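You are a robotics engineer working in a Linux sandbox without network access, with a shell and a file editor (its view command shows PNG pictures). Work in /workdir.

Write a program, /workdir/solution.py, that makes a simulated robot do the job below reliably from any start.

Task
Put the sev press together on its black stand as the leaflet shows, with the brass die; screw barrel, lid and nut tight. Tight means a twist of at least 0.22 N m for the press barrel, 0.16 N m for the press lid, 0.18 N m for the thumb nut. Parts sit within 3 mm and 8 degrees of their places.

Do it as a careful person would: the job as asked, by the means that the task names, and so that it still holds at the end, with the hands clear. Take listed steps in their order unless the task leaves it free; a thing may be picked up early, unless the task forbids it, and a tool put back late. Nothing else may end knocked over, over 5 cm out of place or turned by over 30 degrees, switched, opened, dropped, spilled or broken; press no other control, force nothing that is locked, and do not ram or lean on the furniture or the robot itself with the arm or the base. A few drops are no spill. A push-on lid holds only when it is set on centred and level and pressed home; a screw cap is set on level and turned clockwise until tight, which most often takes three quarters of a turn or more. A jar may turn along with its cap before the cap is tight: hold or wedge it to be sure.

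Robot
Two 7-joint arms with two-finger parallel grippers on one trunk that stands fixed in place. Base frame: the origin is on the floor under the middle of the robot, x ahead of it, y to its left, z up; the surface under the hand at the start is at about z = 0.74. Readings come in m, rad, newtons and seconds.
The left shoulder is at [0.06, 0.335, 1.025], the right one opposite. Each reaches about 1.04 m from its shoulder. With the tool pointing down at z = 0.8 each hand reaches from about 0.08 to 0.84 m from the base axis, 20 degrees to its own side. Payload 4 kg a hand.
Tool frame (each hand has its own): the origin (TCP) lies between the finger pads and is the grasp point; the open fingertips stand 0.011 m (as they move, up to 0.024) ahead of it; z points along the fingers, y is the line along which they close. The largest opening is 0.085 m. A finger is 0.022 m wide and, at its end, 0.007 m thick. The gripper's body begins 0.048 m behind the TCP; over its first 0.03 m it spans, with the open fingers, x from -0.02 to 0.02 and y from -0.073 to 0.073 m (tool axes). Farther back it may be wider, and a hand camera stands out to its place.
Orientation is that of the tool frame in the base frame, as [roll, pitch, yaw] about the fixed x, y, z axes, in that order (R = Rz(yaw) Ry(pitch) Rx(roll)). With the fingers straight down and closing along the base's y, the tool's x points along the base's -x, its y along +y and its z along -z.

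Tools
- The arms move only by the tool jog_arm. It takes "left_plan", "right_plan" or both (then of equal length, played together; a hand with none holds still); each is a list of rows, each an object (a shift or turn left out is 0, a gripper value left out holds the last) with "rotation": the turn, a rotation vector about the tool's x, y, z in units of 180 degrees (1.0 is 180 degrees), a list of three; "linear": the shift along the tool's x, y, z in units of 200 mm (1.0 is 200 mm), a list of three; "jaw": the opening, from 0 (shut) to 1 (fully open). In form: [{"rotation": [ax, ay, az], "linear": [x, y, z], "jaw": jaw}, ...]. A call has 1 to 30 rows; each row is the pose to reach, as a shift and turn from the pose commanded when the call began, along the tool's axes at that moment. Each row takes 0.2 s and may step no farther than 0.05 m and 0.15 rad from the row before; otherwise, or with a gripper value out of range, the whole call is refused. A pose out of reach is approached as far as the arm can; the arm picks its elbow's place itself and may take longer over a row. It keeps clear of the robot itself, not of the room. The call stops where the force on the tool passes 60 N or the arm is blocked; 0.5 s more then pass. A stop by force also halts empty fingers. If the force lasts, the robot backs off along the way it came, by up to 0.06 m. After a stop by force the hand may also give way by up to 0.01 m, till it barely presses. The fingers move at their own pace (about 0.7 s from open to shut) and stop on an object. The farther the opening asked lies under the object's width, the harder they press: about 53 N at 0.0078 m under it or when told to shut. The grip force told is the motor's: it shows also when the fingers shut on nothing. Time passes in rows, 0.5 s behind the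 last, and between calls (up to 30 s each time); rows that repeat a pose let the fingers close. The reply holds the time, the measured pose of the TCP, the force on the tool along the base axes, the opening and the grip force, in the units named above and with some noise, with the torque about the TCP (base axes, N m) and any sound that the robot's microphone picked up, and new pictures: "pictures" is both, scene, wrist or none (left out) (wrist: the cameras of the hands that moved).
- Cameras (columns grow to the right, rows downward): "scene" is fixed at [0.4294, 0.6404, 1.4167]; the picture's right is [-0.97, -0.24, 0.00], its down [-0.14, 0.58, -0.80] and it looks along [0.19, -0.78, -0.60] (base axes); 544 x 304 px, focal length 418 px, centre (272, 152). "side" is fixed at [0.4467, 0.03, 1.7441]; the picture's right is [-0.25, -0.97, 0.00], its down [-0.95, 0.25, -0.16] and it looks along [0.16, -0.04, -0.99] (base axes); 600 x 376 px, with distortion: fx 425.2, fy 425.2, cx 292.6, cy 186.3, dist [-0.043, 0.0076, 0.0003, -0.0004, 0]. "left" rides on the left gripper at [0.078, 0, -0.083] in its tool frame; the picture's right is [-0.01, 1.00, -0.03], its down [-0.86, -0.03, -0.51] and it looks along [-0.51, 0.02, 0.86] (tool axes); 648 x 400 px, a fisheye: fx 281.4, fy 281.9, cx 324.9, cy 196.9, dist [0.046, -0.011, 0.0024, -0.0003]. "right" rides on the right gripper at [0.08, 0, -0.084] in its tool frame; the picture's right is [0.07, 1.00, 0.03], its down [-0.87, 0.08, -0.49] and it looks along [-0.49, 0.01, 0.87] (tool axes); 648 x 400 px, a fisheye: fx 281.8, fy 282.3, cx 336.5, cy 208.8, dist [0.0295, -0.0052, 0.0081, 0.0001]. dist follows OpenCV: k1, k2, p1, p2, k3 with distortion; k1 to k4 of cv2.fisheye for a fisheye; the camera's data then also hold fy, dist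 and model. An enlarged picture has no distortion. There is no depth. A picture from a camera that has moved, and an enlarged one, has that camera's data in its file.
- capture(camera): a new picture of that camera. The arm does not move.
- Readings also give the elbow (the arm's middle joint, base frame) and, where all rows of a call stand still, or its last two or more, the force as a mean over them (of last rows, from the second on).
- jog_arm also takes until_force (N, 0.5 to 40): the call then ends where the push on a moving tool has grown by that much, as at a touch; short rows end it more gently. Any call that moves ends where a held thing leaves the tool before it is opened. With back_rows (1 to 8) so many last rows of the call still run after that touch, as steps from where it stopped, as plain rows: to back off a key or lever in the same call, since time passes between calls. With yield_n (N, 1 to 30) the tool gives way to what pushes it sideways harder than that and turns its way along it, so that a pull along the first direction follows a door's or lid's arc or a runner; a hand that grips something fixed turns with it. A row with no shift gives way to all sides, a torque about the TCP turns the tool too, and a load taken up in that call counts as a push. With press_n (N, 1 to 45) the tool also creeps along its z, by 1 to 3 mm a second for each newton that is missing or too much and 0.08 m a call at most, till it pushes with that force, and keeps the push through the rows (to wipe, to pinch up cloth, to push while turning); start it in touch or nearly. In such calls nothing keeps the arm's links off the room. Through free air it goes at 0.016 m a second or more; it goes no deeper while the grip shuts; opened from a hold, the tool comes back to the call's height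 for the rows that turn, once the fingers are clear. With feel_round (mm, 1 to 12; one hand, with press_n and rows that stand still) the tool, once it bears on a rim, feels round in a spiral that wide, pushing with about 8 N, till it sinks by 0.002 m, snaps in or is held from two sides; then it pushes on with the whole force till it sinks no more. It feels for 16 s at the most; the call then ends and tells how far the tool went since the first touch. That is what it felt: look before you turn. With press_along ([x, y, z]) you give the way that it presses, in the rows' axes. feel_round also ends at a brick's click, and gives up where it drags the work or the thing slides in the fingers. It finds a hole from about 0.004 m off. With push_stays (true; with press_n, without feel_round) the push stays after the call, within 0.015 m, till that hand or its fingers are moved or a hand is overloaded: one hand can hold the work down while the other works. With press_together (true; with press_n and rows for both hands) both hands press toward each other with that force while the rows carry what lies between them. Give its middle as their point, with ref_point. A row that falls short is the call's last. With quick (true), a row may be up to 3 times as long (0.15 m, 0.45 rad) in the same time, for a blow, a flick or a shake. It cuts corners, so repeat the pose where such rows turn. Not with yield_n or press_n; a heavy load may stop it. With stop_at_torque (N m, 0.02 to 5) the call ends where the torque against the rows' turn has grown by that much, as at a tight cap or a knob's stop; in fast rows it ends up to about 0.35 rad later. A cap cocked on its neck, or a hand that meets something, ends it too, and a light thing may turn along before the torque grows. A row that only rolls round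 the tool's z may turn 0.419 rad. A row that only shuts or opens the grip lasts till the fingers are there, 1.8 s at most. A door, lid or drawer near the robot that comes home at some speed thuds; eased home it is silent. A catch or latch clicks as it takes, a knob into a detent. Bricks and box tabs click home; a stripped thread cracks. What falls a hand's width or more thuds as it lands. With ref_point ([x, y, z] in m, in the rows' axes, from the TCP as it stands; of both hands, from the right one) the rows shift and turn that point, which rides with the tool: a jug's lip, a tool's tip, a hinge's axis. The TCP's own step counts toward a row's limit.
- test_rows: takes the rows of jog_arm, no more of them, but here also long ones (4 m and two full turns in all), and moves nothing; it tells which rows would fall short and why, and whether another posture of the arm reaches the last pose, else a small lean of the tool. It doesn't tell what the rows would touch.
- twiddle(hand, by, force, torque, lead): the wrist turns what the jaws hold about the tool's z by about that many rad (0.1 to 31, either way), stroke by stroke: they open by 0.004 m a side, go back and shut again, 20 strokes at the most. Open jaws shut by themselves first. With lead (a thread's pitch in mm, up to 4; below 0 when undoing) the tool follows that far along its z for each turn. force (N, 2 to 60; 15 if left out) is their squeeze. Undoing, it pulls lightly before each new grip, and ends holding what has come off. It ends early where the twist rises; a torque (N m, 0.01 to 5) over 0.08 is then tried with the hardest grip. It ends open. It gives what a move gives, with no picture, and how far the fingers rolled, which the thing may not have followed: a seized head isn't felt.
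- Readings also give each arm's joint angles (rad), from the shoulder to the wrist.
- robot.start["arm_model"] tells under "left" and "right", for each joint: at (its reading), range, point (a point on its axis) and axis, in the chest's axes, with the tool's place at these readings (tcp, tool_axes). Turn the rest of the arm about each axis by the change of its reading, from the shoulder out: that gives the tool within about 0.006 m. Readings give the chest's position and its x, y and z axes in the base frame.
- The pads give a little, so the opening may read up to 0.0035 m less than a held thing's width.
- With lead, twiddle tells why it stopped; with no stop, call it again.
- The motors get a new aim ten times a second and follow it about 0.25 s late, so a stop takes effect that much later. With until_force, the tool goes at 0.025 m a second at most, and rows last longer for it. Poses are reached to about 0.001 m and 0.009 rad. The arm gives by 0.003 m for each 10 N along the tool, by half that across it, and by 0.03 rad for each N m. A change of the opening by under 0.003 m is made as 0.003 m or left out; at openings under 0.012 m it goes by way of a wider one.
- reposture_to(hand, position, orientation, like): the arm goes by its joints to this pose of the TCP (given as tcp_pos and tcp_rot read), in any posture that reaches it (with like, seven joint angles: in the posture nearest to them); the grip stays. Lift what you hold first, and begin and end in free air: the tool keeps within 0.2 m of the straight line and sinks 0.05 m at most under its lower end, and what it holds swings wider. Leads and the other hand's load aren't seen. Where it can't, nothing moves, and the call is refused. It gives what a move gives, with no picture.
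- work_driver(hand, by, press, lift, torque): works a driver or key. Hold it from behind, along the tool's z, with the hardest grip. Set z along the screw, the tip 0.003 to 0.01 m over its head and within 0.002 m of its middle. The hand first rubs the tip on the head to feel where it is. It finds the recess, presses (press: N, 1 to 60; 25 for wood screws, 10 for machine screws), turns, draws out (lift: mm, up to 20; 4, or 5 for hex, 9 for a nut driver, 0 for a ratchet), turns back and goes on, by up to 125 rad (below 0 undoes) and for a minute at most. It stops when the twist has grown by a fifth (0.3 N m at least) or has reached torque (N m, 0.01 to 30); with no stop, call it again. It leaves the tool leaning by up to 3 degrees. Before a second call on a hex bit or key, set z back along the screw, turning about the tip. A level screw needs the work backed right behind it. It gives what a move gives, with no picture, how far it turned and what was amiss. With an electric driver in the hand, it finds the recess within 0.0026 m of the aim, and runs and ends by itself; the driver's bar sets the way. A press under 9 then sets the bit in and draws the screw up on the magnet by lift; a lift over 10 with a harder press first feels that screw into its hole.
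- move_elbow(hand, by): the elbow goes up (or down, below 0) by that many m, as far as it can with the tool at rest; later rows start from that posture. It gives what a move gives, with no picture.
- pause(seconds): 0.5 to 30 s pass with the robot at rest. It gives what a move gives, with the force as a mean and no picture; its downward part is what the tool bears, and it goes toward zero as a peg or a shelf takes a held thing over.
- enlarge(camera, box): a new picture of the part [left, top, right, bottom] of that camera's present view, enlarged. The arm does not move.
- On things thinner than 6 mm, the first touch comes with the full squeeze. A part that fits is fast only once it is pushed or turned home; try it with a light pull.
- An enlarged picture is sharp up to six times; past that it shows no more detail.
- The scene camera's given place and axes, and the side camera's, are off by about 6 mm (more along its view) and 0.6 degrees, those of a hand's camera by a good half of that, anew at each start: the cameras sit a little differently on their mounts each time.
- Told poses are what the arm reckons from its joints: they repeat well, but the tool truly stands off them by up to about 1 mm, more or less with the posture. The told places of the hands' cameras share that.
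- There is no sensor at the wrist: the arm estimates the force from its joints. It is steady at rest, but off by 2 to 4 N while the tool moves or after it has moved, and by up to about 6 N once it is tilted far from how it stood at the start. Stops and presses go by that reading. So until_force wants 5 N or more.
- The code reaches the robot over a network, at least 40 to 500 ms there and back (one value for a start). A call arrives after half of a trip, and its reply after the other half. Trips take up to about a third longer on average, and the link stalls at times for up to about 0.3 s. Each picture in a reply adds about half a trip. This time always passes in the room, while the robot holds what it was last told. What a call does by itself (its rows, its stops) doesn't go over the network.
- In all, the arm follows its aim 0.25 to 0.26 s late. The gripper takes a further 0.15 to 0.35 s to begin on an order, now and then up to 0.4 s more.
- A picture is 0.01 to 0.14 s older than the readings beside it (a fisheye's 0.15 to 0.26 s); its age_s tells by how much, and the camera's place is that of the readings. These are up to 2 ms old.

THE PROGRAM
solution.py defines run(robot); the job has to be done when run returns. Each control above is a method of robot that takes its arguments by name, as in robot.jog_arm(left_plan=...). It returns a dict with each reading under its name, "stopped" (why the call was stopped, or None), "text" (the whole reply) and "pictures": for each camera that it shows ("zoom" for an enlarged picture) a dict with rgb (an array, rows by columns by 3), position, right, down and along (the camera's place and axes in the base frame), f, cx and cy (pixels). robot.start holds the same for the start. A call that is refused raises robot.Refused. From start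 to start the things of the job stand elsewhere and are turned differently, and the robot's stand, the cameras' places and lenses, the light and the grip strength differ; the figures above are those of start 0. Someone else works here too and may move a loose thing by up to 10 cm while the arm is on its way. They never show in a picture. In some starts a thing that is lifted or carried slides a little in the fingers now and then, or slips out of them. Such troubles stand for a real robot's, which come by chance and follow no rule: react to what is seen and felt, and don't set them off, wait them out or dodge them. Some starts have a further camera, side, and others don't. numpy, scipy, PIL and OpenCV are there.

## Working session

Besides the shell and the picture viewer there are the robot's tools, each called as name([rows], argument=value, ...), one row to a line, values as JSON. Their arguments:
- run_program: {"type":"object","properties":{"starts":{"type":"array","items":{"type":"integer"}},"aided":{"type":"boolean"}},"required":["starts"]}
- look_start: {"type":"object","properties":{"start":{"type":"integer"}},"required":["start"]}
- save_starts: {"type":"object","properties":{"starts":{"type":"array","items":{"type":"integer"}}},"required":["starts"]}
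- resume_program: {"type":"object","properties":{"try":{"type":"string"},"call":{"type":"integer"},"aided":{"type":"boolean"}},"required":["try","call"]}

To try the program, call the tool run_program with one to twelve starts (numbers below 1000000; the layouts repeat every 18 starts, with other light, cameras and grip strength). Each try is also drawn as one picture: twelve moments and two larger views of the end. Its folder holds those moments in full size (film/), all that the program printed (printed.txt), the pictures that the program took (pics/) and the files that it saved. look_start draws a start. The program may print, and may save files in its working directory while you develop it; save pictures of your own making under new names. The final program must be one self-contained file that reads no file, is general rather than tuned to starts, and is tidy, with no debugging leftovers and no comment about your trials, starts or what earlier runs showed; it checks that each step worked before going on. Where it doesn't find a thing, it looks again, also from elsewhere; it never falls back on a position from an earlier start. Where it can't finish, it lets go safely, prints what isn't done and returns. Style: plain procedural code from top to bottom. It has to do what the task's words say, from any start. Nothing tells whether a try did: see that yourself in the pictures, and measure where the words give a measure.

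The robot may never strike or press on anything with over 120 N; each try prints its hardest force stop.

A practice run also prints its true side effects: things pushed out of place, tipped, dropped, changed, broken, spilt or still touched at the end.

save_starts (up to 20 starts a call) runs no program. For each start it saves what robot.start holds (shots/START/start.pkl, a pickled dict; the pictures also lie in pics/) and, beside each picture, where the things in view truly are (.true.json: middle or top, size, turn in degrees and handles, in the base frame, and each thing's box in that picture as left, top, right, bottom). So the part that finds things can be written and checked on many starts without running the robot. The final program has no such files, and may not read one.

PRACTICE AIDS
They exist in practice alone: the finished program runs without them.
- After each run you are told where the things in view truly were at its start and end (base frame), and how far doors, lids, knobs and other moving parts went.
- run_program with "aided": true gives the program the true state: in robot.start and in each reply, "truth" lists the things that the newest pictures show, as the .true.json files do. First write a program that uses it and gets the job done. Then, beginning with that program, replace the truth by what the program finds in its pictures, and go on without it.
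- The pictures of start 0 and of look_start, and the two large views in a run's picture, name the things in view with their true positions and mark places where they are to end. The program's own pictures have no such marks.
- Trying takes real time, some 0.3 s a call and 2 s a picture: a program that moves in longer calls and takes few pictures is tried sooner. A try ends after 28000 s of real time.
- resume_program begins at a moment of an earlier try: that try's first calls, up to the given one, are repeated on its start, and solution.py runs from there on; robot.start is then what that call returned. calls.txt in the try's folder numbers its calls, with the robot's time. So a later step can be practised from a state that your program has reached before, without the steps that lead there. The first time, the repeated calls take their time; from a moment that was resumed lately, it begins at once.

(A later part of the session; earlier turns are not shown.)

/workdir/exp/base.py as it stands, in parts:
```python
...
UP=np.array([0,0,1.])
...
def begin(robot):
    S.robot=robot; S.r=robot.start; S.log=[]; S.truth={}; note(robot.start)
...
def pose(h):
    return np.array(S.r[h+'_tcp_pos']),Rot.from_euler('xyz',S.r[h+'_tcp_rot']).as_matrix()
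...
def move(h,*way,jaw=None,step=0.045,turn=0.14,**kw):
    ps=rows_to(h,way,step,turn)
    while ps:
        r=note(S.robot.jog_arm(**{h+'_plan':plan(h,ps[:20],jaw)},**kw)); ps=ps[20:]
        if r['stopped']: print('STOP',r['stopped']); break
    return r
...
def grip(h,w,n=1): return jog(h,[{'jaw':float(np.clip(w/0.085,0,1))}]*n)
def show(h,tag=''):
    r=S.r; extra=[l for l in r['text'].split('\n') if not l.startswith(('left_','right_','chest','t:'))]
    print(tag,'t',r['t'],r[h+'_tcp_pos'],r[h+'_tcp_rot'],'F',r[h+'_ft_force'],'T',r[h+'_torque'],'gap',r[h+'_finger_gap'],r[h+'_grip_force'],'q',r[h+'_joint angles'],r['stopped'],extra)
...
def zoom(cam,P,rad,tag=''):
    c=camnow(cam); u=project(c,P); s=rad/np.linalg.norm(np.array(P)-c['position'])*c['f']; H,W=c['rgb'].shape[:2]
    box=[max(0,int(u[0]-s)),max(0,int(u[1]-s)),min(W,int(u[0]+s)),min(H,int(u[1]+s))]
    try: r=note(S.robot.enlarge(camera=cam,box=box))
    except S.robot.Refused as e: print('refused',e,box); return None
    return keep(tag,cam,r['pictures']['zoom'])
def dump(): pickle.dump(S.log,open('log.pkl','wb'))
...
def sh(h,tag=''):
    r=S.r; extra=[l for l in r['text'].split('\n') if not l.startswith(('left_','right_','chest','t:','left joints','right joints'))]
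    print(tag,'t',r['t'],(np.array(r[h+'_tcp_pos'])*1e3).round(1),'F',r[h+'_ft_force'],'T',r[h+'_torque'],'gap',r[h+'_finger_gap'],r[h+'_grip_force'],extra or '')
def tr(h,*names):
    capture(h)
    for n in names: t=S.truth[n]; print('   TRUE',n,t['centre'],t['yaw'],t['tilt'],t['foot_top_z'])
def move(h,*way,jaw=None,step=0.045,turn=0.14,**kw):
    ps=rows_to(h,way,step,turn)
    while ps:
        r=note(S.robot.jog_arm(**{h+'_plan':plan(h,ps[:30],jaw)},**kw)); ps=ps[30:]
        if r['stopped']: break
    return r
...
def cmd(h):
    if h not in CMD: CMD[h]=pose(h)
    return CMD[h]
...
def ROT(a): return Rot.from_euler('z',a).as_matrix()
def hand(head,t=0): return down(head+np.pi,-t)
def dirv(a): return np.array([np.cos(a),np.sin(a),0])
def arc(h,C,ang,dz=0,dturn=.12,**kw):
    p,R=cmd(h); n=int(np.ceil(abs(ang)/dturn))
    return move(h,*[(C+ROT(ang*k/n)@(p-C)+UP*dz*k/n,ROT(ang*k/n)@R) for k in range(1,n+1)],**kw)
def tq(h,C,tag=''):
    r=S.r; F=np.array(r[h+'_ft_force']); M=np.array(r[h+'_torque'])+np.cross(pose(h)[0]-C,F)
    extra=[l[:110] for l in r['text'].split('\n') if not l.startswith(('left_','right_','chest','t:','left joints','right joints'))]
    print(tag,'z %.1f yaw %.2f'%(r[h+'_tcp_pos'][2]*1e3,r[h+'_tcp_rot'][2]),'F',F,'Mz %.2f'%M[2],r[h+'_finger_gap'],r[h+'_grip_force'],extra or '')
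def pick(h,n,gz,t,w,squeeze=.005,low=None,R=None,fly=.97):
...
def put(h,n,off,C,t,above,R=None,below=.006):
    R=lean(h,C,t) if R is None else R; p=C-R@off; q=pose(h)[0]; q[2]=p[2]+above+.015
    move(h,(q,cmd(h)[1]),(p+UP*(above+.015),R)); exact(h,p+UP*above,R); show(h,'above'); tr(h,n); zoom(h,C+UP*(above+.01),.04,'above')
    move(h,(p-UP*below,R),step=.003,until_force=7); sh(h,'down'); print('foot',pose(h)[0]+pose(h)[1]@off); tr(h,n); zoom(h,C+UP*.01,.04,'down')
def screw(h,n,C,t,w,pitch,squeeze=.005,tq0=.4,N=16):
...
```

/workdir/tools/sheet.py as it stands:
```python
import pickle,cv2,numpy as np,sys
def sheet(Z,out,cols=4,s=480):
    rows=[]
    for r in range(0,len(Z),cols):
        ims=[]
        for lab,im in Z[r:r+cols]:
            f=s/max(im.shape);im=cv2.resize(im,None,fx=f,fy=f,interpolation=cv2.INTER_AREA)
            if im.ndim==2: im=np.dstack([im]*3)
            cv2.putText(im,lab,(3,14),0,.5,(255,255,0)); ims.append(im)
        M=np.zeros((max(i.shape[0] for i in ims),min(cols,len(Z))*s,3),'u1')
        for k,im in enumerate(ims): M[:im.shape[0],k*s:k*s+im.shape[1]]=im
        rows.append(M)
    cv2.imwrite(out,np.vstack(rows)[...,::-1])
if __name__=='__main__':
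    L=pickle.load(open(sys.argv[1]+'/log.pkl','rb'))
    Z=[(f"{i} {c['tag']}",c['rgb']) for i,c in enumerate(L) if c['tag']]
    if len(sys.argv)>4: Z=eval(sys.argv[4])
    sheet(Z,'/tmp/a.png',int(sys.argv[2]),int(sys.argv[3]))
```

```bash
cd /workdir; D=$(ls -d runs/* | tail -1); head -18 $D/printed.txt | cut -c1-130; python3 tools/sheet.py $D 5 360; grep jog $D/calls.txt | tail -1
```

```text
grip rubber buffer t 507.1 [ 501.2 -129.3  768. ] F [0.0, 0.8, 2.2] T [0.04, 0.18, -0.04] gap 0.0224 4.4 
off [-8.08742866 -0.03775696 26.98373718] [-7.07720611 -0.19006797 27.40760894]
above t 515.5 [0.689, -0.0613, 1.0193] [3.142, -0.4, 0.4] F [1.5, 0.5, 2.5] T [0.17, 0.24, 0.06] gap 0.0224 5.3 q [0.344, 0.653, -
   TRUE rubber buffer [0.693, -0.061, 0.998] -122.0 0 [0.991, 1.006]
down t 519.9 [689.5 -61.3 981.6] F [0.7, 0.2, 2.7] T [0.16, 0.21, 0.06] gap 0.026 22.9 ["stopped in row 17 (right hand): the force
foot [ 0.69241493 -0.05997994  0.95361267]
   TRUE rubber buffer [0.693, -0.06, 0.961] -122.0 0 [0.954, 0.968]
   TRUE rubber buffer [0.691, -0.061, 0.943] -124.0 0 [0.936, 0.95]
grip press handle t 531.4 [ 669.1 -210.6  767.6] F [1.2, -0.2, 1.9] T [0.36, 0.34, 0.17] gap 0.022 25.7 
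off [-9.43689517  0.62956189 26.95697797] [-8.60118253  0.55481098 26.92177267]
above t 540.4 [0.6851, -0.0574, 1.0177] [3.133, -0.597, -0.196] F [0.1, 0.2, 1.5] T [0.19, 0.26, -0.06] gap 0.022 26.3 q [0.948, 0
   TRUE press handle [0.692, -0.06, 0.999] -12.0 0 [0.99, 1.008]
down t 543.6 [685.1 -57.6 997.7] F [0.2, -0.1, 3.3] T [0.16, 0.39, 0.03] gap 0.022 26.0 ["stopped in row 11 (right hand): the forc
foot [ 0.69229007 -0.05982313  0.97014114]
   TRUE press handle [0.693, -0.06, 0.979] -11.0 0 [0.97, 0.989]
turn z 996.4 yaw 0.06 F [-0.1 -0.5  2.4] Mz 0.07 0.022 26.5 
   TRUE press handle [0.692, -0.06, 0.978] 3.0 0 [0.969, 0.987]
   TRUE press plunger [0.692, -0.06, 0.908] 22.0 0 [0.83, 0.986]
457 590.0 s jog_arm
```

View /tmp/a.png

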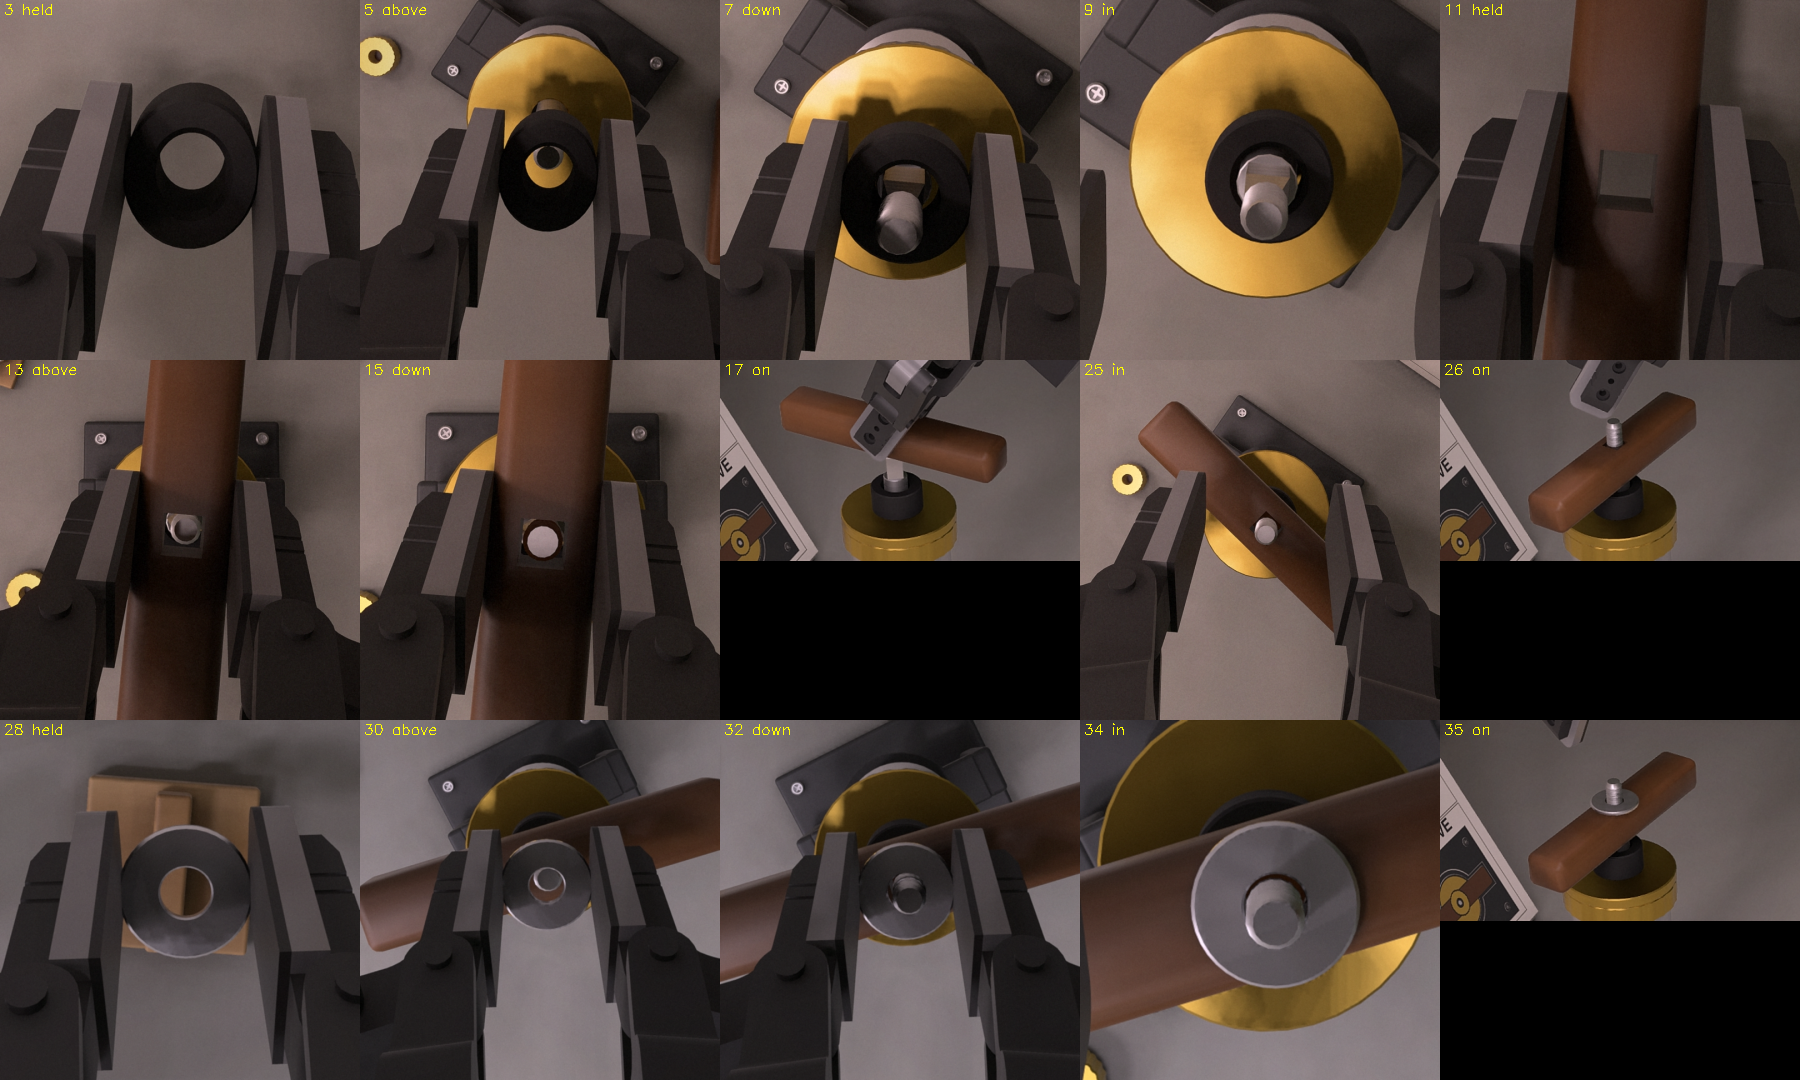

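```bash
cd /workdir; cat > exp/e9.py <<'E'
def run(robot):
    begin(robot); h='left'; tr(h); tr('side')
    C=np.array([0.692,-0.0605,0.964])
    n='thumb nut'; off=pick(h,n,.002,.5,.028,R=hand(-.55,.5),fly=1.04); put(h,n,off,C+UP*.011,.5,.02)
    g='right'; a=np.radians(74); R=hand(a,1.15); p=C-dirv(a)*.046-R[:,2]*.012
    move(g,([.55,-.33,1.05],hand(a,.5)),(p-dirv(a)*.06+UP*.02,R),(p-dirv(a)*.06+UP*.02,R),jaw=.045);show(g); move(g,(p,R));show(g); grip(g,.017); sh(g)
    arc(g,C,np.radians(9.6)); sh(g); tr(h,'press handle','press lid'); zoom('scene',C+UP*.05,.15,'on');zoom('side',C+UP*.05,.15,'on')
    screw(h,[n],C,.5,.028,.002,squeeze=.009,tq0=.35); move(h,(pose(h)[0]+UP*.05,pose(h)[1])); grip(g,.045); move(g,(p-dirv(a)*.06+UP*.02,R)); tr(h,n,'press handle','press plunger','press lid','steel washer');zoom('scene',C,.05,'on')
    dump()
E
cat exp/base.py exp/e9.py > solution.py
```

```text
(no output)
```

resume_program(try="015_start0", call=457, aided=true)

```text
start 0: the program ran to its end; ended at 731 s after 96 calls; force stops 0; side effects: none; picture: runs/016_start0/film.png
truly, at the start (base frame, m): fine sev die middle [0.563, 0.061, 0.745], turned -4.0 degrees; sealing ring middle [0.779, -0.19, 0.744], turned 43.0 degrees; press plunger middle [0.579, -0.04, 0.818], turned 28.0 degrees; rubber buffer middle [0.504, -0.128, 0.747], turned -121.0 degrees; press handle middle [0.676, -0.208, 0.749], turned 25.0 degrees; steel washer middle [0.813, 0.058, 0.755], turned -103.0 degrees; press barrel middle [0.75, 0.161, 0.769], turned 156.0 degrees; press lid middle [0.581, -0.195, 0.749], turned -12.0 degrees; thumb nut middle [0.64, 0.054, 0.746], turned -4.0 degrees; star die middle [0.581, 0.133, 0.745], turned -91.0 degrees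; ribbon die middle [0.591, 0.273, 0.745], turned -54.0 degrees; wide spacer middle [0.633, 0.376, 0.752], turned -109.0 degrees; narrow spacer middle [0.691, 0.331, 0.746], turned -97.0 degrees
truly, at the end (base frame, m): press plunger middle [0.691, -0.06, 0.908], turned 74.0 degrees; rubber buffer middle [0.691, -0.06, 0.943], turned -124.0 degrees; press handle middle [0.691, -0.06, 0.964], turned 83.0 degrees; steel washer middle [0.692, -0.06, 0.974], turned -106.0 degrees; press barrel middle [0.692, -0.06, 0.87], turned -40.0 degrees; press lid middle [0.692, -0.06, 0.927], turned 172.0 degrees; thumb nut middle [0.691, -0.06, 0.986], turned -101.0 degrees; sev press leaflet middle [0.952, -0.073, 0.873], turned -97.0 degrees; washer rest middle [0.81, 0.062, 0.747], turned -116.0 degrees; star die middle [0.581, 0.133, 0.745], turned -91.0 degrees
0 q [-0.29, 0.86, -0.321, 1.48, -1.169, 0.991, 2.176] None ["right joints allow a turn about the tool's z of: [5.236, -2.443]"]
 t 615.7 [ 675.5 -115.8  969.2] F [3.6, 1.2, 3.0] T [-0.17, 0.46, 0.2] gap 0.022 25.9 
 t 616.9 [ 684.4 -117.7  969.6] F [3.0, 0.0, 3.4] T [-0.11, 0.3, 0.26] gap 0.022 25.8 
   TRUE press handle [0.692, -0.06, 0.964] 83.0 1 [0.955, 0.974]
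   TRUE press lid [0.692, -0.06, 0.927] 172.0 0 [0.918, 0.936]
turn z 1009.4 yaw -1.36 F [-3.3  0.   3.5] Mz 0.01 0.028 26.1 
   TRUE thumb nut [0.692, -0.06, 0.988] -50.0 0 [0.982, 0.994]
turn z 1006.7 yaw -1.35 F [-2.4  0.7  3.2] Mz -0.06 0.028 52.5 
   TRUE thumb nut [0.692, -0.06, 0.988] -140.0 0 [0.982, 0.994]
turn z 1003.0 yaw -1.36 F [-1.6 -0.3  3.3] Mz 0.05 0.028 51.9 
   TRUE thumb nut [0.692, -0.06, 0.988] 129.0 0 [0.982, 0.994]
turn z 1000.1 yaw -1.36 F [-1.2  0.2  2.5] Mz 0.00 0.0276 51.2 
   TRUE thumb nut [0.692, -0.06, 0.987] 37.0 0 [0.981, 0.993]
turn z 999.0 yaw -1.35 F [-2.3  0.7  4.3] Mz 0.11 0.0276 51.5 
   TRUE thumb nut [0.691, -0.06, 0.987] -53.0 0 [0.981, 0.993]
turn z 999.1 yaw -1.36 F [-4.5 -0.8  3. ] Mz 0.21 0.0276 51.4 
   TRUE thumb nut [0.692, -0.06, 0.987] -144.0 0 [0.981, 0.993]
turn z 999.0 yaw -1.35 F [-2.9  0.8  3.3] Mz 0.00 0.0276 52.0 
   TRUE thumb nut [0.692, -0.06, 0.986] 124.0 0 [0.98, 0.992]
turn z 999.0 yaw -1.36 F [-1.5  0.1  4.1] Mz 0.06 0.0276 51.4 
   TRUE thumb nut [0.692, -0.06, 0.986] 33.0 0 [0.98, 0.992]
turn z 999.0 yaw -1.35 F [-3.3  0.2  5. ] Mz 0.21 0.0276 51.8 
   TRUE thumb nut [0.692, -0.06, 0.986] -56.0 0 [0.98, 0.992]
turn z 999.0 yaw -0.47 F [-0.7 -0.7  1.1] Mz 0.09 0.0276 51.9 ['stopped in row 7 (left hand): the torque grew by the amount asked; the commanded pose is now the measured one']
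   TRUE thumb nut [0.691, -0.06, 0.986] -96.0 0 [0.98, 0.992]
more z 999.0 yaw -0.49 F [-1.3 -0.4  1.5] Mz 0.10 0.0276 51.6 
   TRUE thumb nut [0.691, -0.06, 0.986] -98.0 0 [0.98, 0.992]
more z 999.0 yaw -0.52 F [-1.1 -0.1  1.8] Mz 0.08 0.0276 51.7 
   TRUE thumb nut [0.691, -0.06, 0.986] -99.0 0 [0.98, 0.992]
more z 999.0 yaw -0.54 F [-1.5 -1.2  1.3] Mz 0.13 0.0276 51.9 
   TRUE thumb nut [0.691, -0.06, 0.986] -101.0 0 [0.98, 0.992]
   TRUE thumb nut [0.691, -0.06, 0.986] -101.0 0 [0.98, 0.992]
   TRUE press handle [0.691, -0.06, 0.964] 83.0 0 [0.955, 0.973]
   TRUE press plunger [0.691, -0.06, 0.908] 74.0 0 [0.83, 0.986]
   TRUE press lid [0.692, -0.06, 0.927] 172.0 0 [0.918, 0.936]
   TRUE steel washer [0.692, -0.06, 0.974] -106.0 0 [0.973, 0.975]
```

```bash
cd /workdir; D=$(ls -d runs/* | tail -1); head -14 $D/printed.txt | cut -c1-200; python3 tools/sheet.py $D 3 480 "Z[2:]"
```

```text
grip thumb nut t 598.0 [636.6  56.2 767.2] F [-2.2, -1.0, 1.3] T [0.22, -0.3, -0.01] gap 0.028 25.8 
off [-9.64201619  0.18284425 25.75340932] [-9.30663788  0.24244674 24.7961229 ]
above t 605.0 [0.6888, -0.0581, 1.0225] [-3.138, -0.506, -0.551] F [-2.2, -0.9, 0.4] T [0.16, -0.36, 0.08] gap 0.028 26.6 q [0.518, 0.724, -0.075, 0.998, 0.073, 0.915, -0.042] None ["left joints allow
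   TRUE thumb nut [0.692, -0.06, 1.001] -3.0 0 [0.995, 1.007]
down t 607.7 [ 688.9  -58.3 1009.7] F [-1.8, 0.2, 1.7] T [0.13, -0.12, 0.07] gap 0.028 25.9 ["stopped in row 8 (left hand): the force on the tool changed by as much as was asked; the commanded pose no
foot [ 0.69227737 -0.06053705  0.9825002 ]
   TRUE thumb nut [0.692, -0.061, 0.988] -3.0 0 [0.982, 0.995]
 t 612.8 [0.6587, -0.1726, 0.9892] [3.135, -1.148, 1.3] F [2.7, 0.1, 1.8] T [-0.01, 0.12, 0.18] gap 0.0456 0.0 q [-0.386, 0.81, -0.29, 1.499, -1.122, 1.101, 2.171] None ["right joints allow a turn abo
 t 613.8 [0.6755, -0.1157, 0.969] [3.136, -1.148, 1.3] F [3.2, 0.9, 2.8] T [-0.15, 0.43, 0.17] gap 0.0456 0.0 q [-0.29, 0.86, -0.321, 1.48, -1.169, 0.991, 2.176] None ["right joints allow a turn about
 t 615.7 [ 675.5 -115.8  969.2] F [3.6, 1.2, 3.0] T [-0.17, 0.46, 0.2] gap 0.022 25.9 
 t 616.9 [ 684.4 -117.7  969.6] F [3.0, 0.0, 3.4] T [-0.11, 0.3, 0.26] gap 0.022 25.8 
   TRUE press handle [0.692, -0.06, 0.964] 83.0 1 [0.955, 0.974]
   TRUE press lid [0.692, -0.06, 0.927] 172.0 0 [0.918, 0.936]
turn z 1009.4 yaw -1.36 F [-3.3  0.   3.5] Mz 0.01 0.028 26.1 
```

View /tmp/a.png

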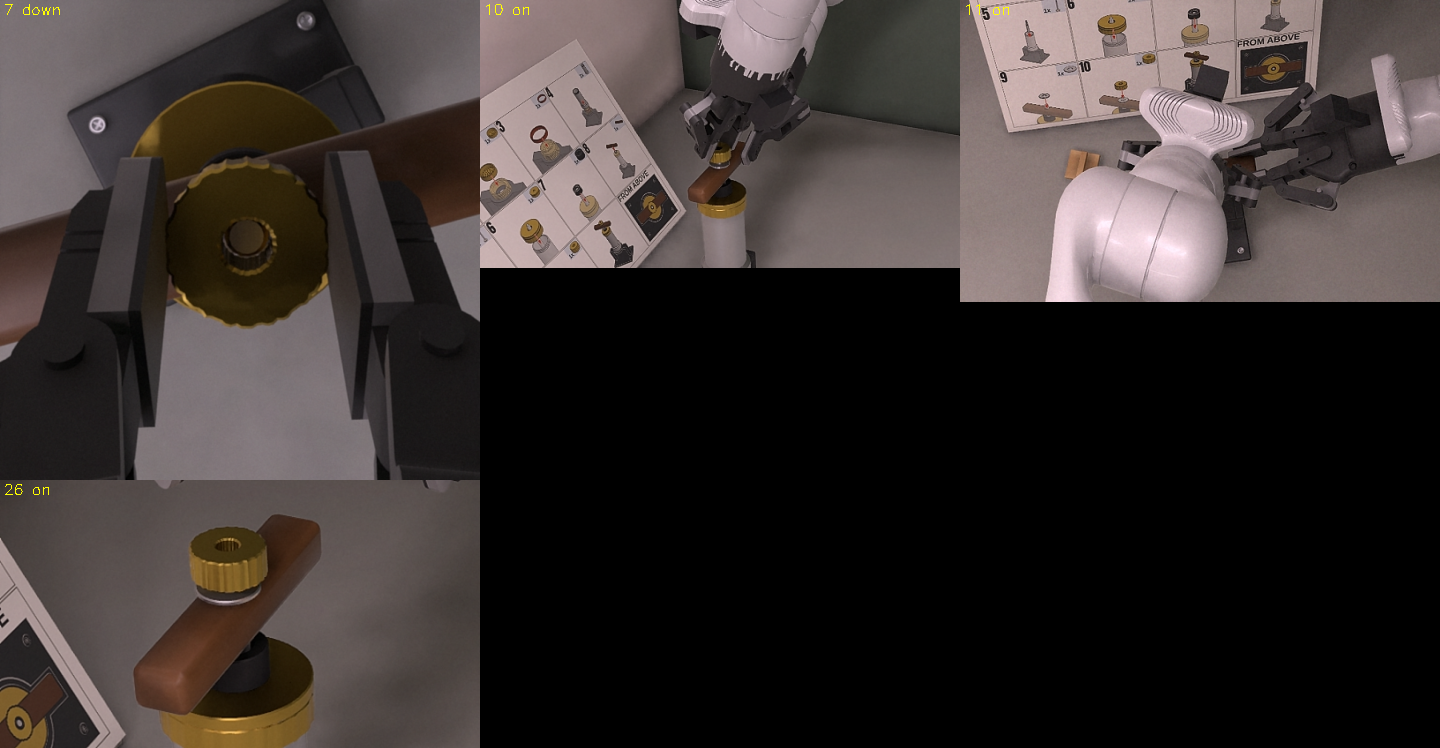

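```bash
cd /workdir; tail -12 runs/016_start0/calls.txt | tr '\n' ';'; cat > exp/e9.py <<'E'
def run(robot):
    begin(robot); h='left'; n='thumb nut'; t0=time.time()
    C=np.array([0.692,-0.0605,0.964]); p0,R0=pose(h); p0[2]=1.0055; back=.8
    for k in range(24):
        q=C+ROT(-.9)@(p0-C)-UP*k*.00033
        move(h,(q,ROT(-.9)@R0)); arc(h,C,1.8); grip(h,.019); e=pose(h)[0]-cmd(h)[0]
        r=arc(h,C,-1.8,dz=-.00033,stop_at_torque=.35); tq(h,C,'turn');print(e*1e3); tq('right',C,'      hold');tr(h,n)
        if r['stopped']: break
        grip(h,.038)
    for k in range(10):
        arc(h,C,-.025); tq(h,C,'more');tq('right',C,'      hold');tr(h,n,'press plunger')
    grip(h,.04); move(h,(pose(h)[0]+UP*.05,pose(h)[1])); grip('right',.045); tr(h,n,'press handle','press plunger','press lid','steel washer'); print(time.time()-t0)
    dump()
E
cat exp/base.py exp/e9.py > solution.py
```

```text
542 722.5 s jog_arm;543 722.6 s capture;544 723.5 s jog_arm;545 723.7 s capture;546 724.6 s jog_arm;547 724.7 s capture;548 726.0 s jog_arm;549 727.1 s jog_arm;550 728.5 s jog_arm;551 730.3 s jog_arm;552 730.5 s capture;553 730.7 s enlarge;
```

resume_program(try="016_start0", call=548, aided=true)

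```text
start 0: the program ran to its end; ended at 910 s after 107 calls; force stops 0; side effects: none; picture: runs/017_start0/film.png
truly, at the start (base frame, m): fine sev die middle [0.563, 0.061, 0.745], turned -4.0 degrees; sealing ring middle [0.779, -0.19, 0.744], turned 43.0 degrees; press plunger middle [0.579, -0.04, 0.818], turned 28.0 degrees; rubber buffer middle [0.504, -0.128, 0.747], turned -121.0 degrees; press handle middle [0.676, -0.208, 0.749], turned 25.0 degrees; steel washer middle [0.813, 0.058, 0.755], turned -103.0 degrees; press barrel middle [0.75, 0.161, 0.769], turned 156.0 degrees; press lid middle [0.581, -0.195, 0.749], turned -12.0 degrees; thumb nut middle [0.64, 0.054, 0.746], turned -4.0 degrees; star die middle [0.581, 0.133, 0.745], turned -91.0 degrees; ribbon die middle [0.591, 0.273, 0.745], turned -54.0 degrees; wide spacer middle [0.633, 0.376, 0.752], turned -109.0 degrees; narrow spacer middle [0.691, 0.331, 0.746], turned -97.0 degrees
truly, at the end (base frame, m): press plunger middle [0.692, -0.06, 0.908], turned 71.0 degrees; rubber buffer middle [0.692, -0.06, 0.943], turned -124.0 degrees; press handle middle [0.692, -0.06, 0.964], turned 82.0 degrees; press barrel middle [0.692, -0.06, 0.87], turned -40.0 degrees; press lid middle [0.692, -0.06, 0.927], turned 172.0 degrees; thumb nut middle [0.692, -0.06, 0.981], turned -97.0 degrees; sev press leaflet middle [0.952, -0.073, 0.873], turned -97.0 degrees; washer rest middle [0.81, 0.062, 0.747], turned -116.0 degrees; star die middle [0.581, 0.133, 0.745], turned -91.0 degrees
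-2.5  0.4  1.2] Mz 0.45 0.0268 52.4 
      hold z 969.1 yaw 1.42 F [1.  0.9 1.3] Mz -0.02 0.022 24.4 
   TRUE thumb nut [0.692, -0.06, 0.981] -88.0 0 [0.975, 0.987]
   TRUE press plunger [0.692, -0.06, 0.908] 71.0 0 [0.83, 0.986]
more z 1000.9 yaw -1.30 F [0.  0.  1.8] Mz 0.36 0.0268 52.8 
      hold z 969.1 yaw 1.43 F [0.4 0.8 1.2] Mz 0.07 0.022 25.4 
   TRUE thumb nut [0.692, -0.06, 0.981] -89.0 0 [0.975, 0.987]
   TRUE press plunger [0.692, -0.06, 0.908] 71.0 0 [0.83, 0.986]
more z 1001.0 yaw -1.33 F [ 1.  -1.1  1.1] Mz 0.49 0.0272 52.0 
      hold z 969.1 yaw 1.43 F [-0.8  0.4  1.4] Mz -0.07 0.022 24.7 
   TRUE thumb nut [0.692, -0.061, 0.981] -91.0 0 [0.975, 0.987]
   TRUE press plunger [0.692, -0.06, 0.908] 71.0 0 [0.83, 0.986]
more z 1001.0 yaw -1.35 F [ 0.9 -0.7  0.9] Mz 0.49 0.0272 52.0 
      hold z 969.1 yaw 1.43 F [-0.8  0.4  1.4] Mz -0.05 0.022 24.6 
   TRUE thumb nut [0.692, -0.061, 0.981] -92.0 0 [0.975, 0.987]
   TRUE press plunger [0.692, -0.06, 0.908] 71.0 0 [0.83, 0.986]
OFF 0.0005549590227664673 0.03158437716809739 chest axes: [[1.0, 0.0, 0.0], [0.0, 1.0, 0.0], [0.0, 0.0, 1.0]]
more z 1001.0 yaw -1.37 F [ 1.4 -0.5  0.7] Mz 0.52 0.0272 51.6 
      hold z 969.1 yaw 1.43 F [-0.8  0.5  1.4] Mz -0.03 0.022 24.6 
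   TRUE thumb nut [0.692, -0.061, 0.981] -93.0 0 [0.975, 0.987]
   TRUE press plunger [0.692, -0.06, 0.908] 71.0 0 [0.83, 0.986]
more z 1000.9 yaw -1.40 F [ 1.5 -1.3  0.4] Mz 0.63 0.0272 52.4 
      hold z 969.1 yaw 1.43 F [-0.8  0.5  1.4] Mz -0.06 0.022 24.8 
   TRUE thumb nut [0.692, -0.061, 0.981] -95.0 0 [0.975, 0.987]
   TRUE press plunger [0.692, -0.06, 0.908] 70.0 0 [0.83, 0.986]
more z 1000.7 yaw -1.43 F [ 1.2 -0.7  0.4] Mz 0.69 0.0272 51.9 
      hold z 969.1 yaw 1.43 F [-0.8  0.6  1.5] Mz -0.07 0.022 25.4 
   TRUE thumb nut [0.692, -0.061, 0.981] -96.0 0 [0.975, 0.987]
   TRUE press plunger [0.692, -0.06, 0.908] 70.0 0 [0.83, 0.986]
more z 1000.7 yaw -1.45 F [ 1.1  0.1 -0.2] Mz 0.75 0.0272 51.9 
      hold z 969.1 yaw 1.43 F [-1.   0.4  1.5] Mz -0.08 0.022 25.1 
   TRUE thumb nut [0.692, -0.061, 0.981] -98.0 0 [0.975, 0.987]
   TRUE press plunger [0.692, -0.06, 0.908] 70.0 0 [0.83, 0.986]
   TRUE thumb nut [0.692, -0.06, 0.981] -97.0 0 [0.975, 0.987]
   TRUE press handle [0.692, -0.06, 0.964] 82.0 0 [0.955, 0.973]
   TRUE press plunger [0.692, -0.06, 0.908] 71.0 0 [0.83, 0.986]
   TRUE press lid [0.692, -0.06, 0.927] 172.0 0 [0.918, 0.936]
   TRUE steel washer [0.692, -0.06, 0.974] -111.0 0 [0.973, 0.975]
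593.0666434764862
```

```bash
cd /workdir; D=$(ls -d runs/* | tail -1); grep -A3 ^turn $D/printed.txt | grep -v hold | cut -c1-100 | paste - - - | cut -c1-190
```

```text
turn z 1005.2 yaw -1.44 F [-1.4  1.7  1. ] Mz 0.11 0.028 52.0 	[-0.52289946  0.29829534  0.2       ]	   TRUE thumb nut [0.692, -0.061, 0.985] 156.0 0 [0.979, 0.991]
turn z 1005.1 yaw -1.44 F [-2.9  1.9  0. ] Mz 0.21 0.0272 51.6 	[ 0.07710054 -0.20170466  0.33      ]	   TRUE thumb nut [0.692, -0.06, 0.985] 53.0 0 [0.979, 0.991]
turn z 1004.5 yaw -1.45 F [-1.5  1.1  1.1] Mz -0.03 0.028 52.3 	[-0.22289946 -0.00170466  0.06      ]	   TRUE thumb nut [0.692, -0.061, 0.985] -49.0 0 [0.978, 0.991]
turn z 1004.4 yaw -1.44 F [-2.5  1.6 -0.2] Mz 0.12 0.0276 52.2 	[-0.52289946 -0.20170466  0.09      ]	   TRUE thumb nut [0.692, -0.061, 0.984] -152.0 0 [0.978, 0.99]
turn z 1003.6 yaw -1.45 F [-2.7  2.1  1.2] Mz 0.09 0.0276 52.0 	[-0.92289946 -0.40170466 -0.38      ]	   TRUE thumb nut [0.692, -0.061, 0.984] 105.0 0 [0.978, 0.99]
turn z 1003.5 yaw -1.44 F [-1.3  0.1  0.1] Mz 0.06 0.028 52.2 	[-0.22289946 -0.10170466 -0.05      ]	   TRUE thumb nut [0.692, -0.061, 0.983] 3.0 0 [0.977, 0.99]
turn z 1003.5 yaw -1.45 F [-1.7  2.1  1.6] Mz 0.03 0.0272 51.7 	[-0.62289946 -0.40170466  0.18      ]	   TRUE thumb nut [0.692, -0.061, 0.983] -100.0 0 [0.977, 0.989]
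turn z 1002.7 yaw -1.44 F [-1.1  2.  -0.2] Mz -0.01 0.028 51.6 	[-0.62289946 -0.20170466 -0.09      ]	   TRUE thumb nut [0.692, -0.061, 0.983] 158.0 0 [0.977, 0.989]
turn z 1002.1 yaw -1.45 F [-2.4  2.1  0.8] Mz 0.26 0.0272 52.3 	[-0.62289946 -0.00170466 -0.26      ]	   TRUE thumb nut [0.692, -0.061, 0.982] 55.0 0 [0.976, 0.988]
turn z 1002.5 yaw -1.44 F [-2.1  3.1 -1.2] Mz 0.01 0.028 51.7 	[-1.42289946 -0.40170466  0.07      ]	   TRUE thumb nut [0.692, -0.061, 0.982] -48.0 0 [0.976, 0.988]
turn z 1002.0 yaw -1.45 F [-1.5  2.1  0.3] Mz 0.21 0.0276 51.9 	[-0.62289946 -0.10170466 -0.2       ]	   TRUE thumb nut [0.692, -0.061, 0.982] -150.0 0 [0.976, 0.988]
turn z 1001.4 yaw -1.45 F [-0.8  2.5  0.4] Mz 0.13 0.0276 51.7 	[-1.02289946 -0.30170466 -0.27      ]	   TRUE thumb nut [0.692, -0.061, 0.981] 108.0 0 [0.975, 0.987]
turn z 1001.0 yaw -1.44 F [-0.9  1.8  0.1] Mz 0.33 0.028 52.3 	[-0.72289946  0.09829534 -0.34      ]	   TRUE thumb nut [0.692, -0.061, 0.981] 6.0 0 [0.975, 0.987]
turn z 1000.8 yaw -1.23 F [-2.   2.5  1.4] Mz -0.37 0.0268 51.8 ['stopped in row 16 (left hand): the	[-1.02289946 -0.20170466 -0.21      ]	   TRUE thumb nut [0.691, -0.061, 0.981] -85.0 0 [0
```

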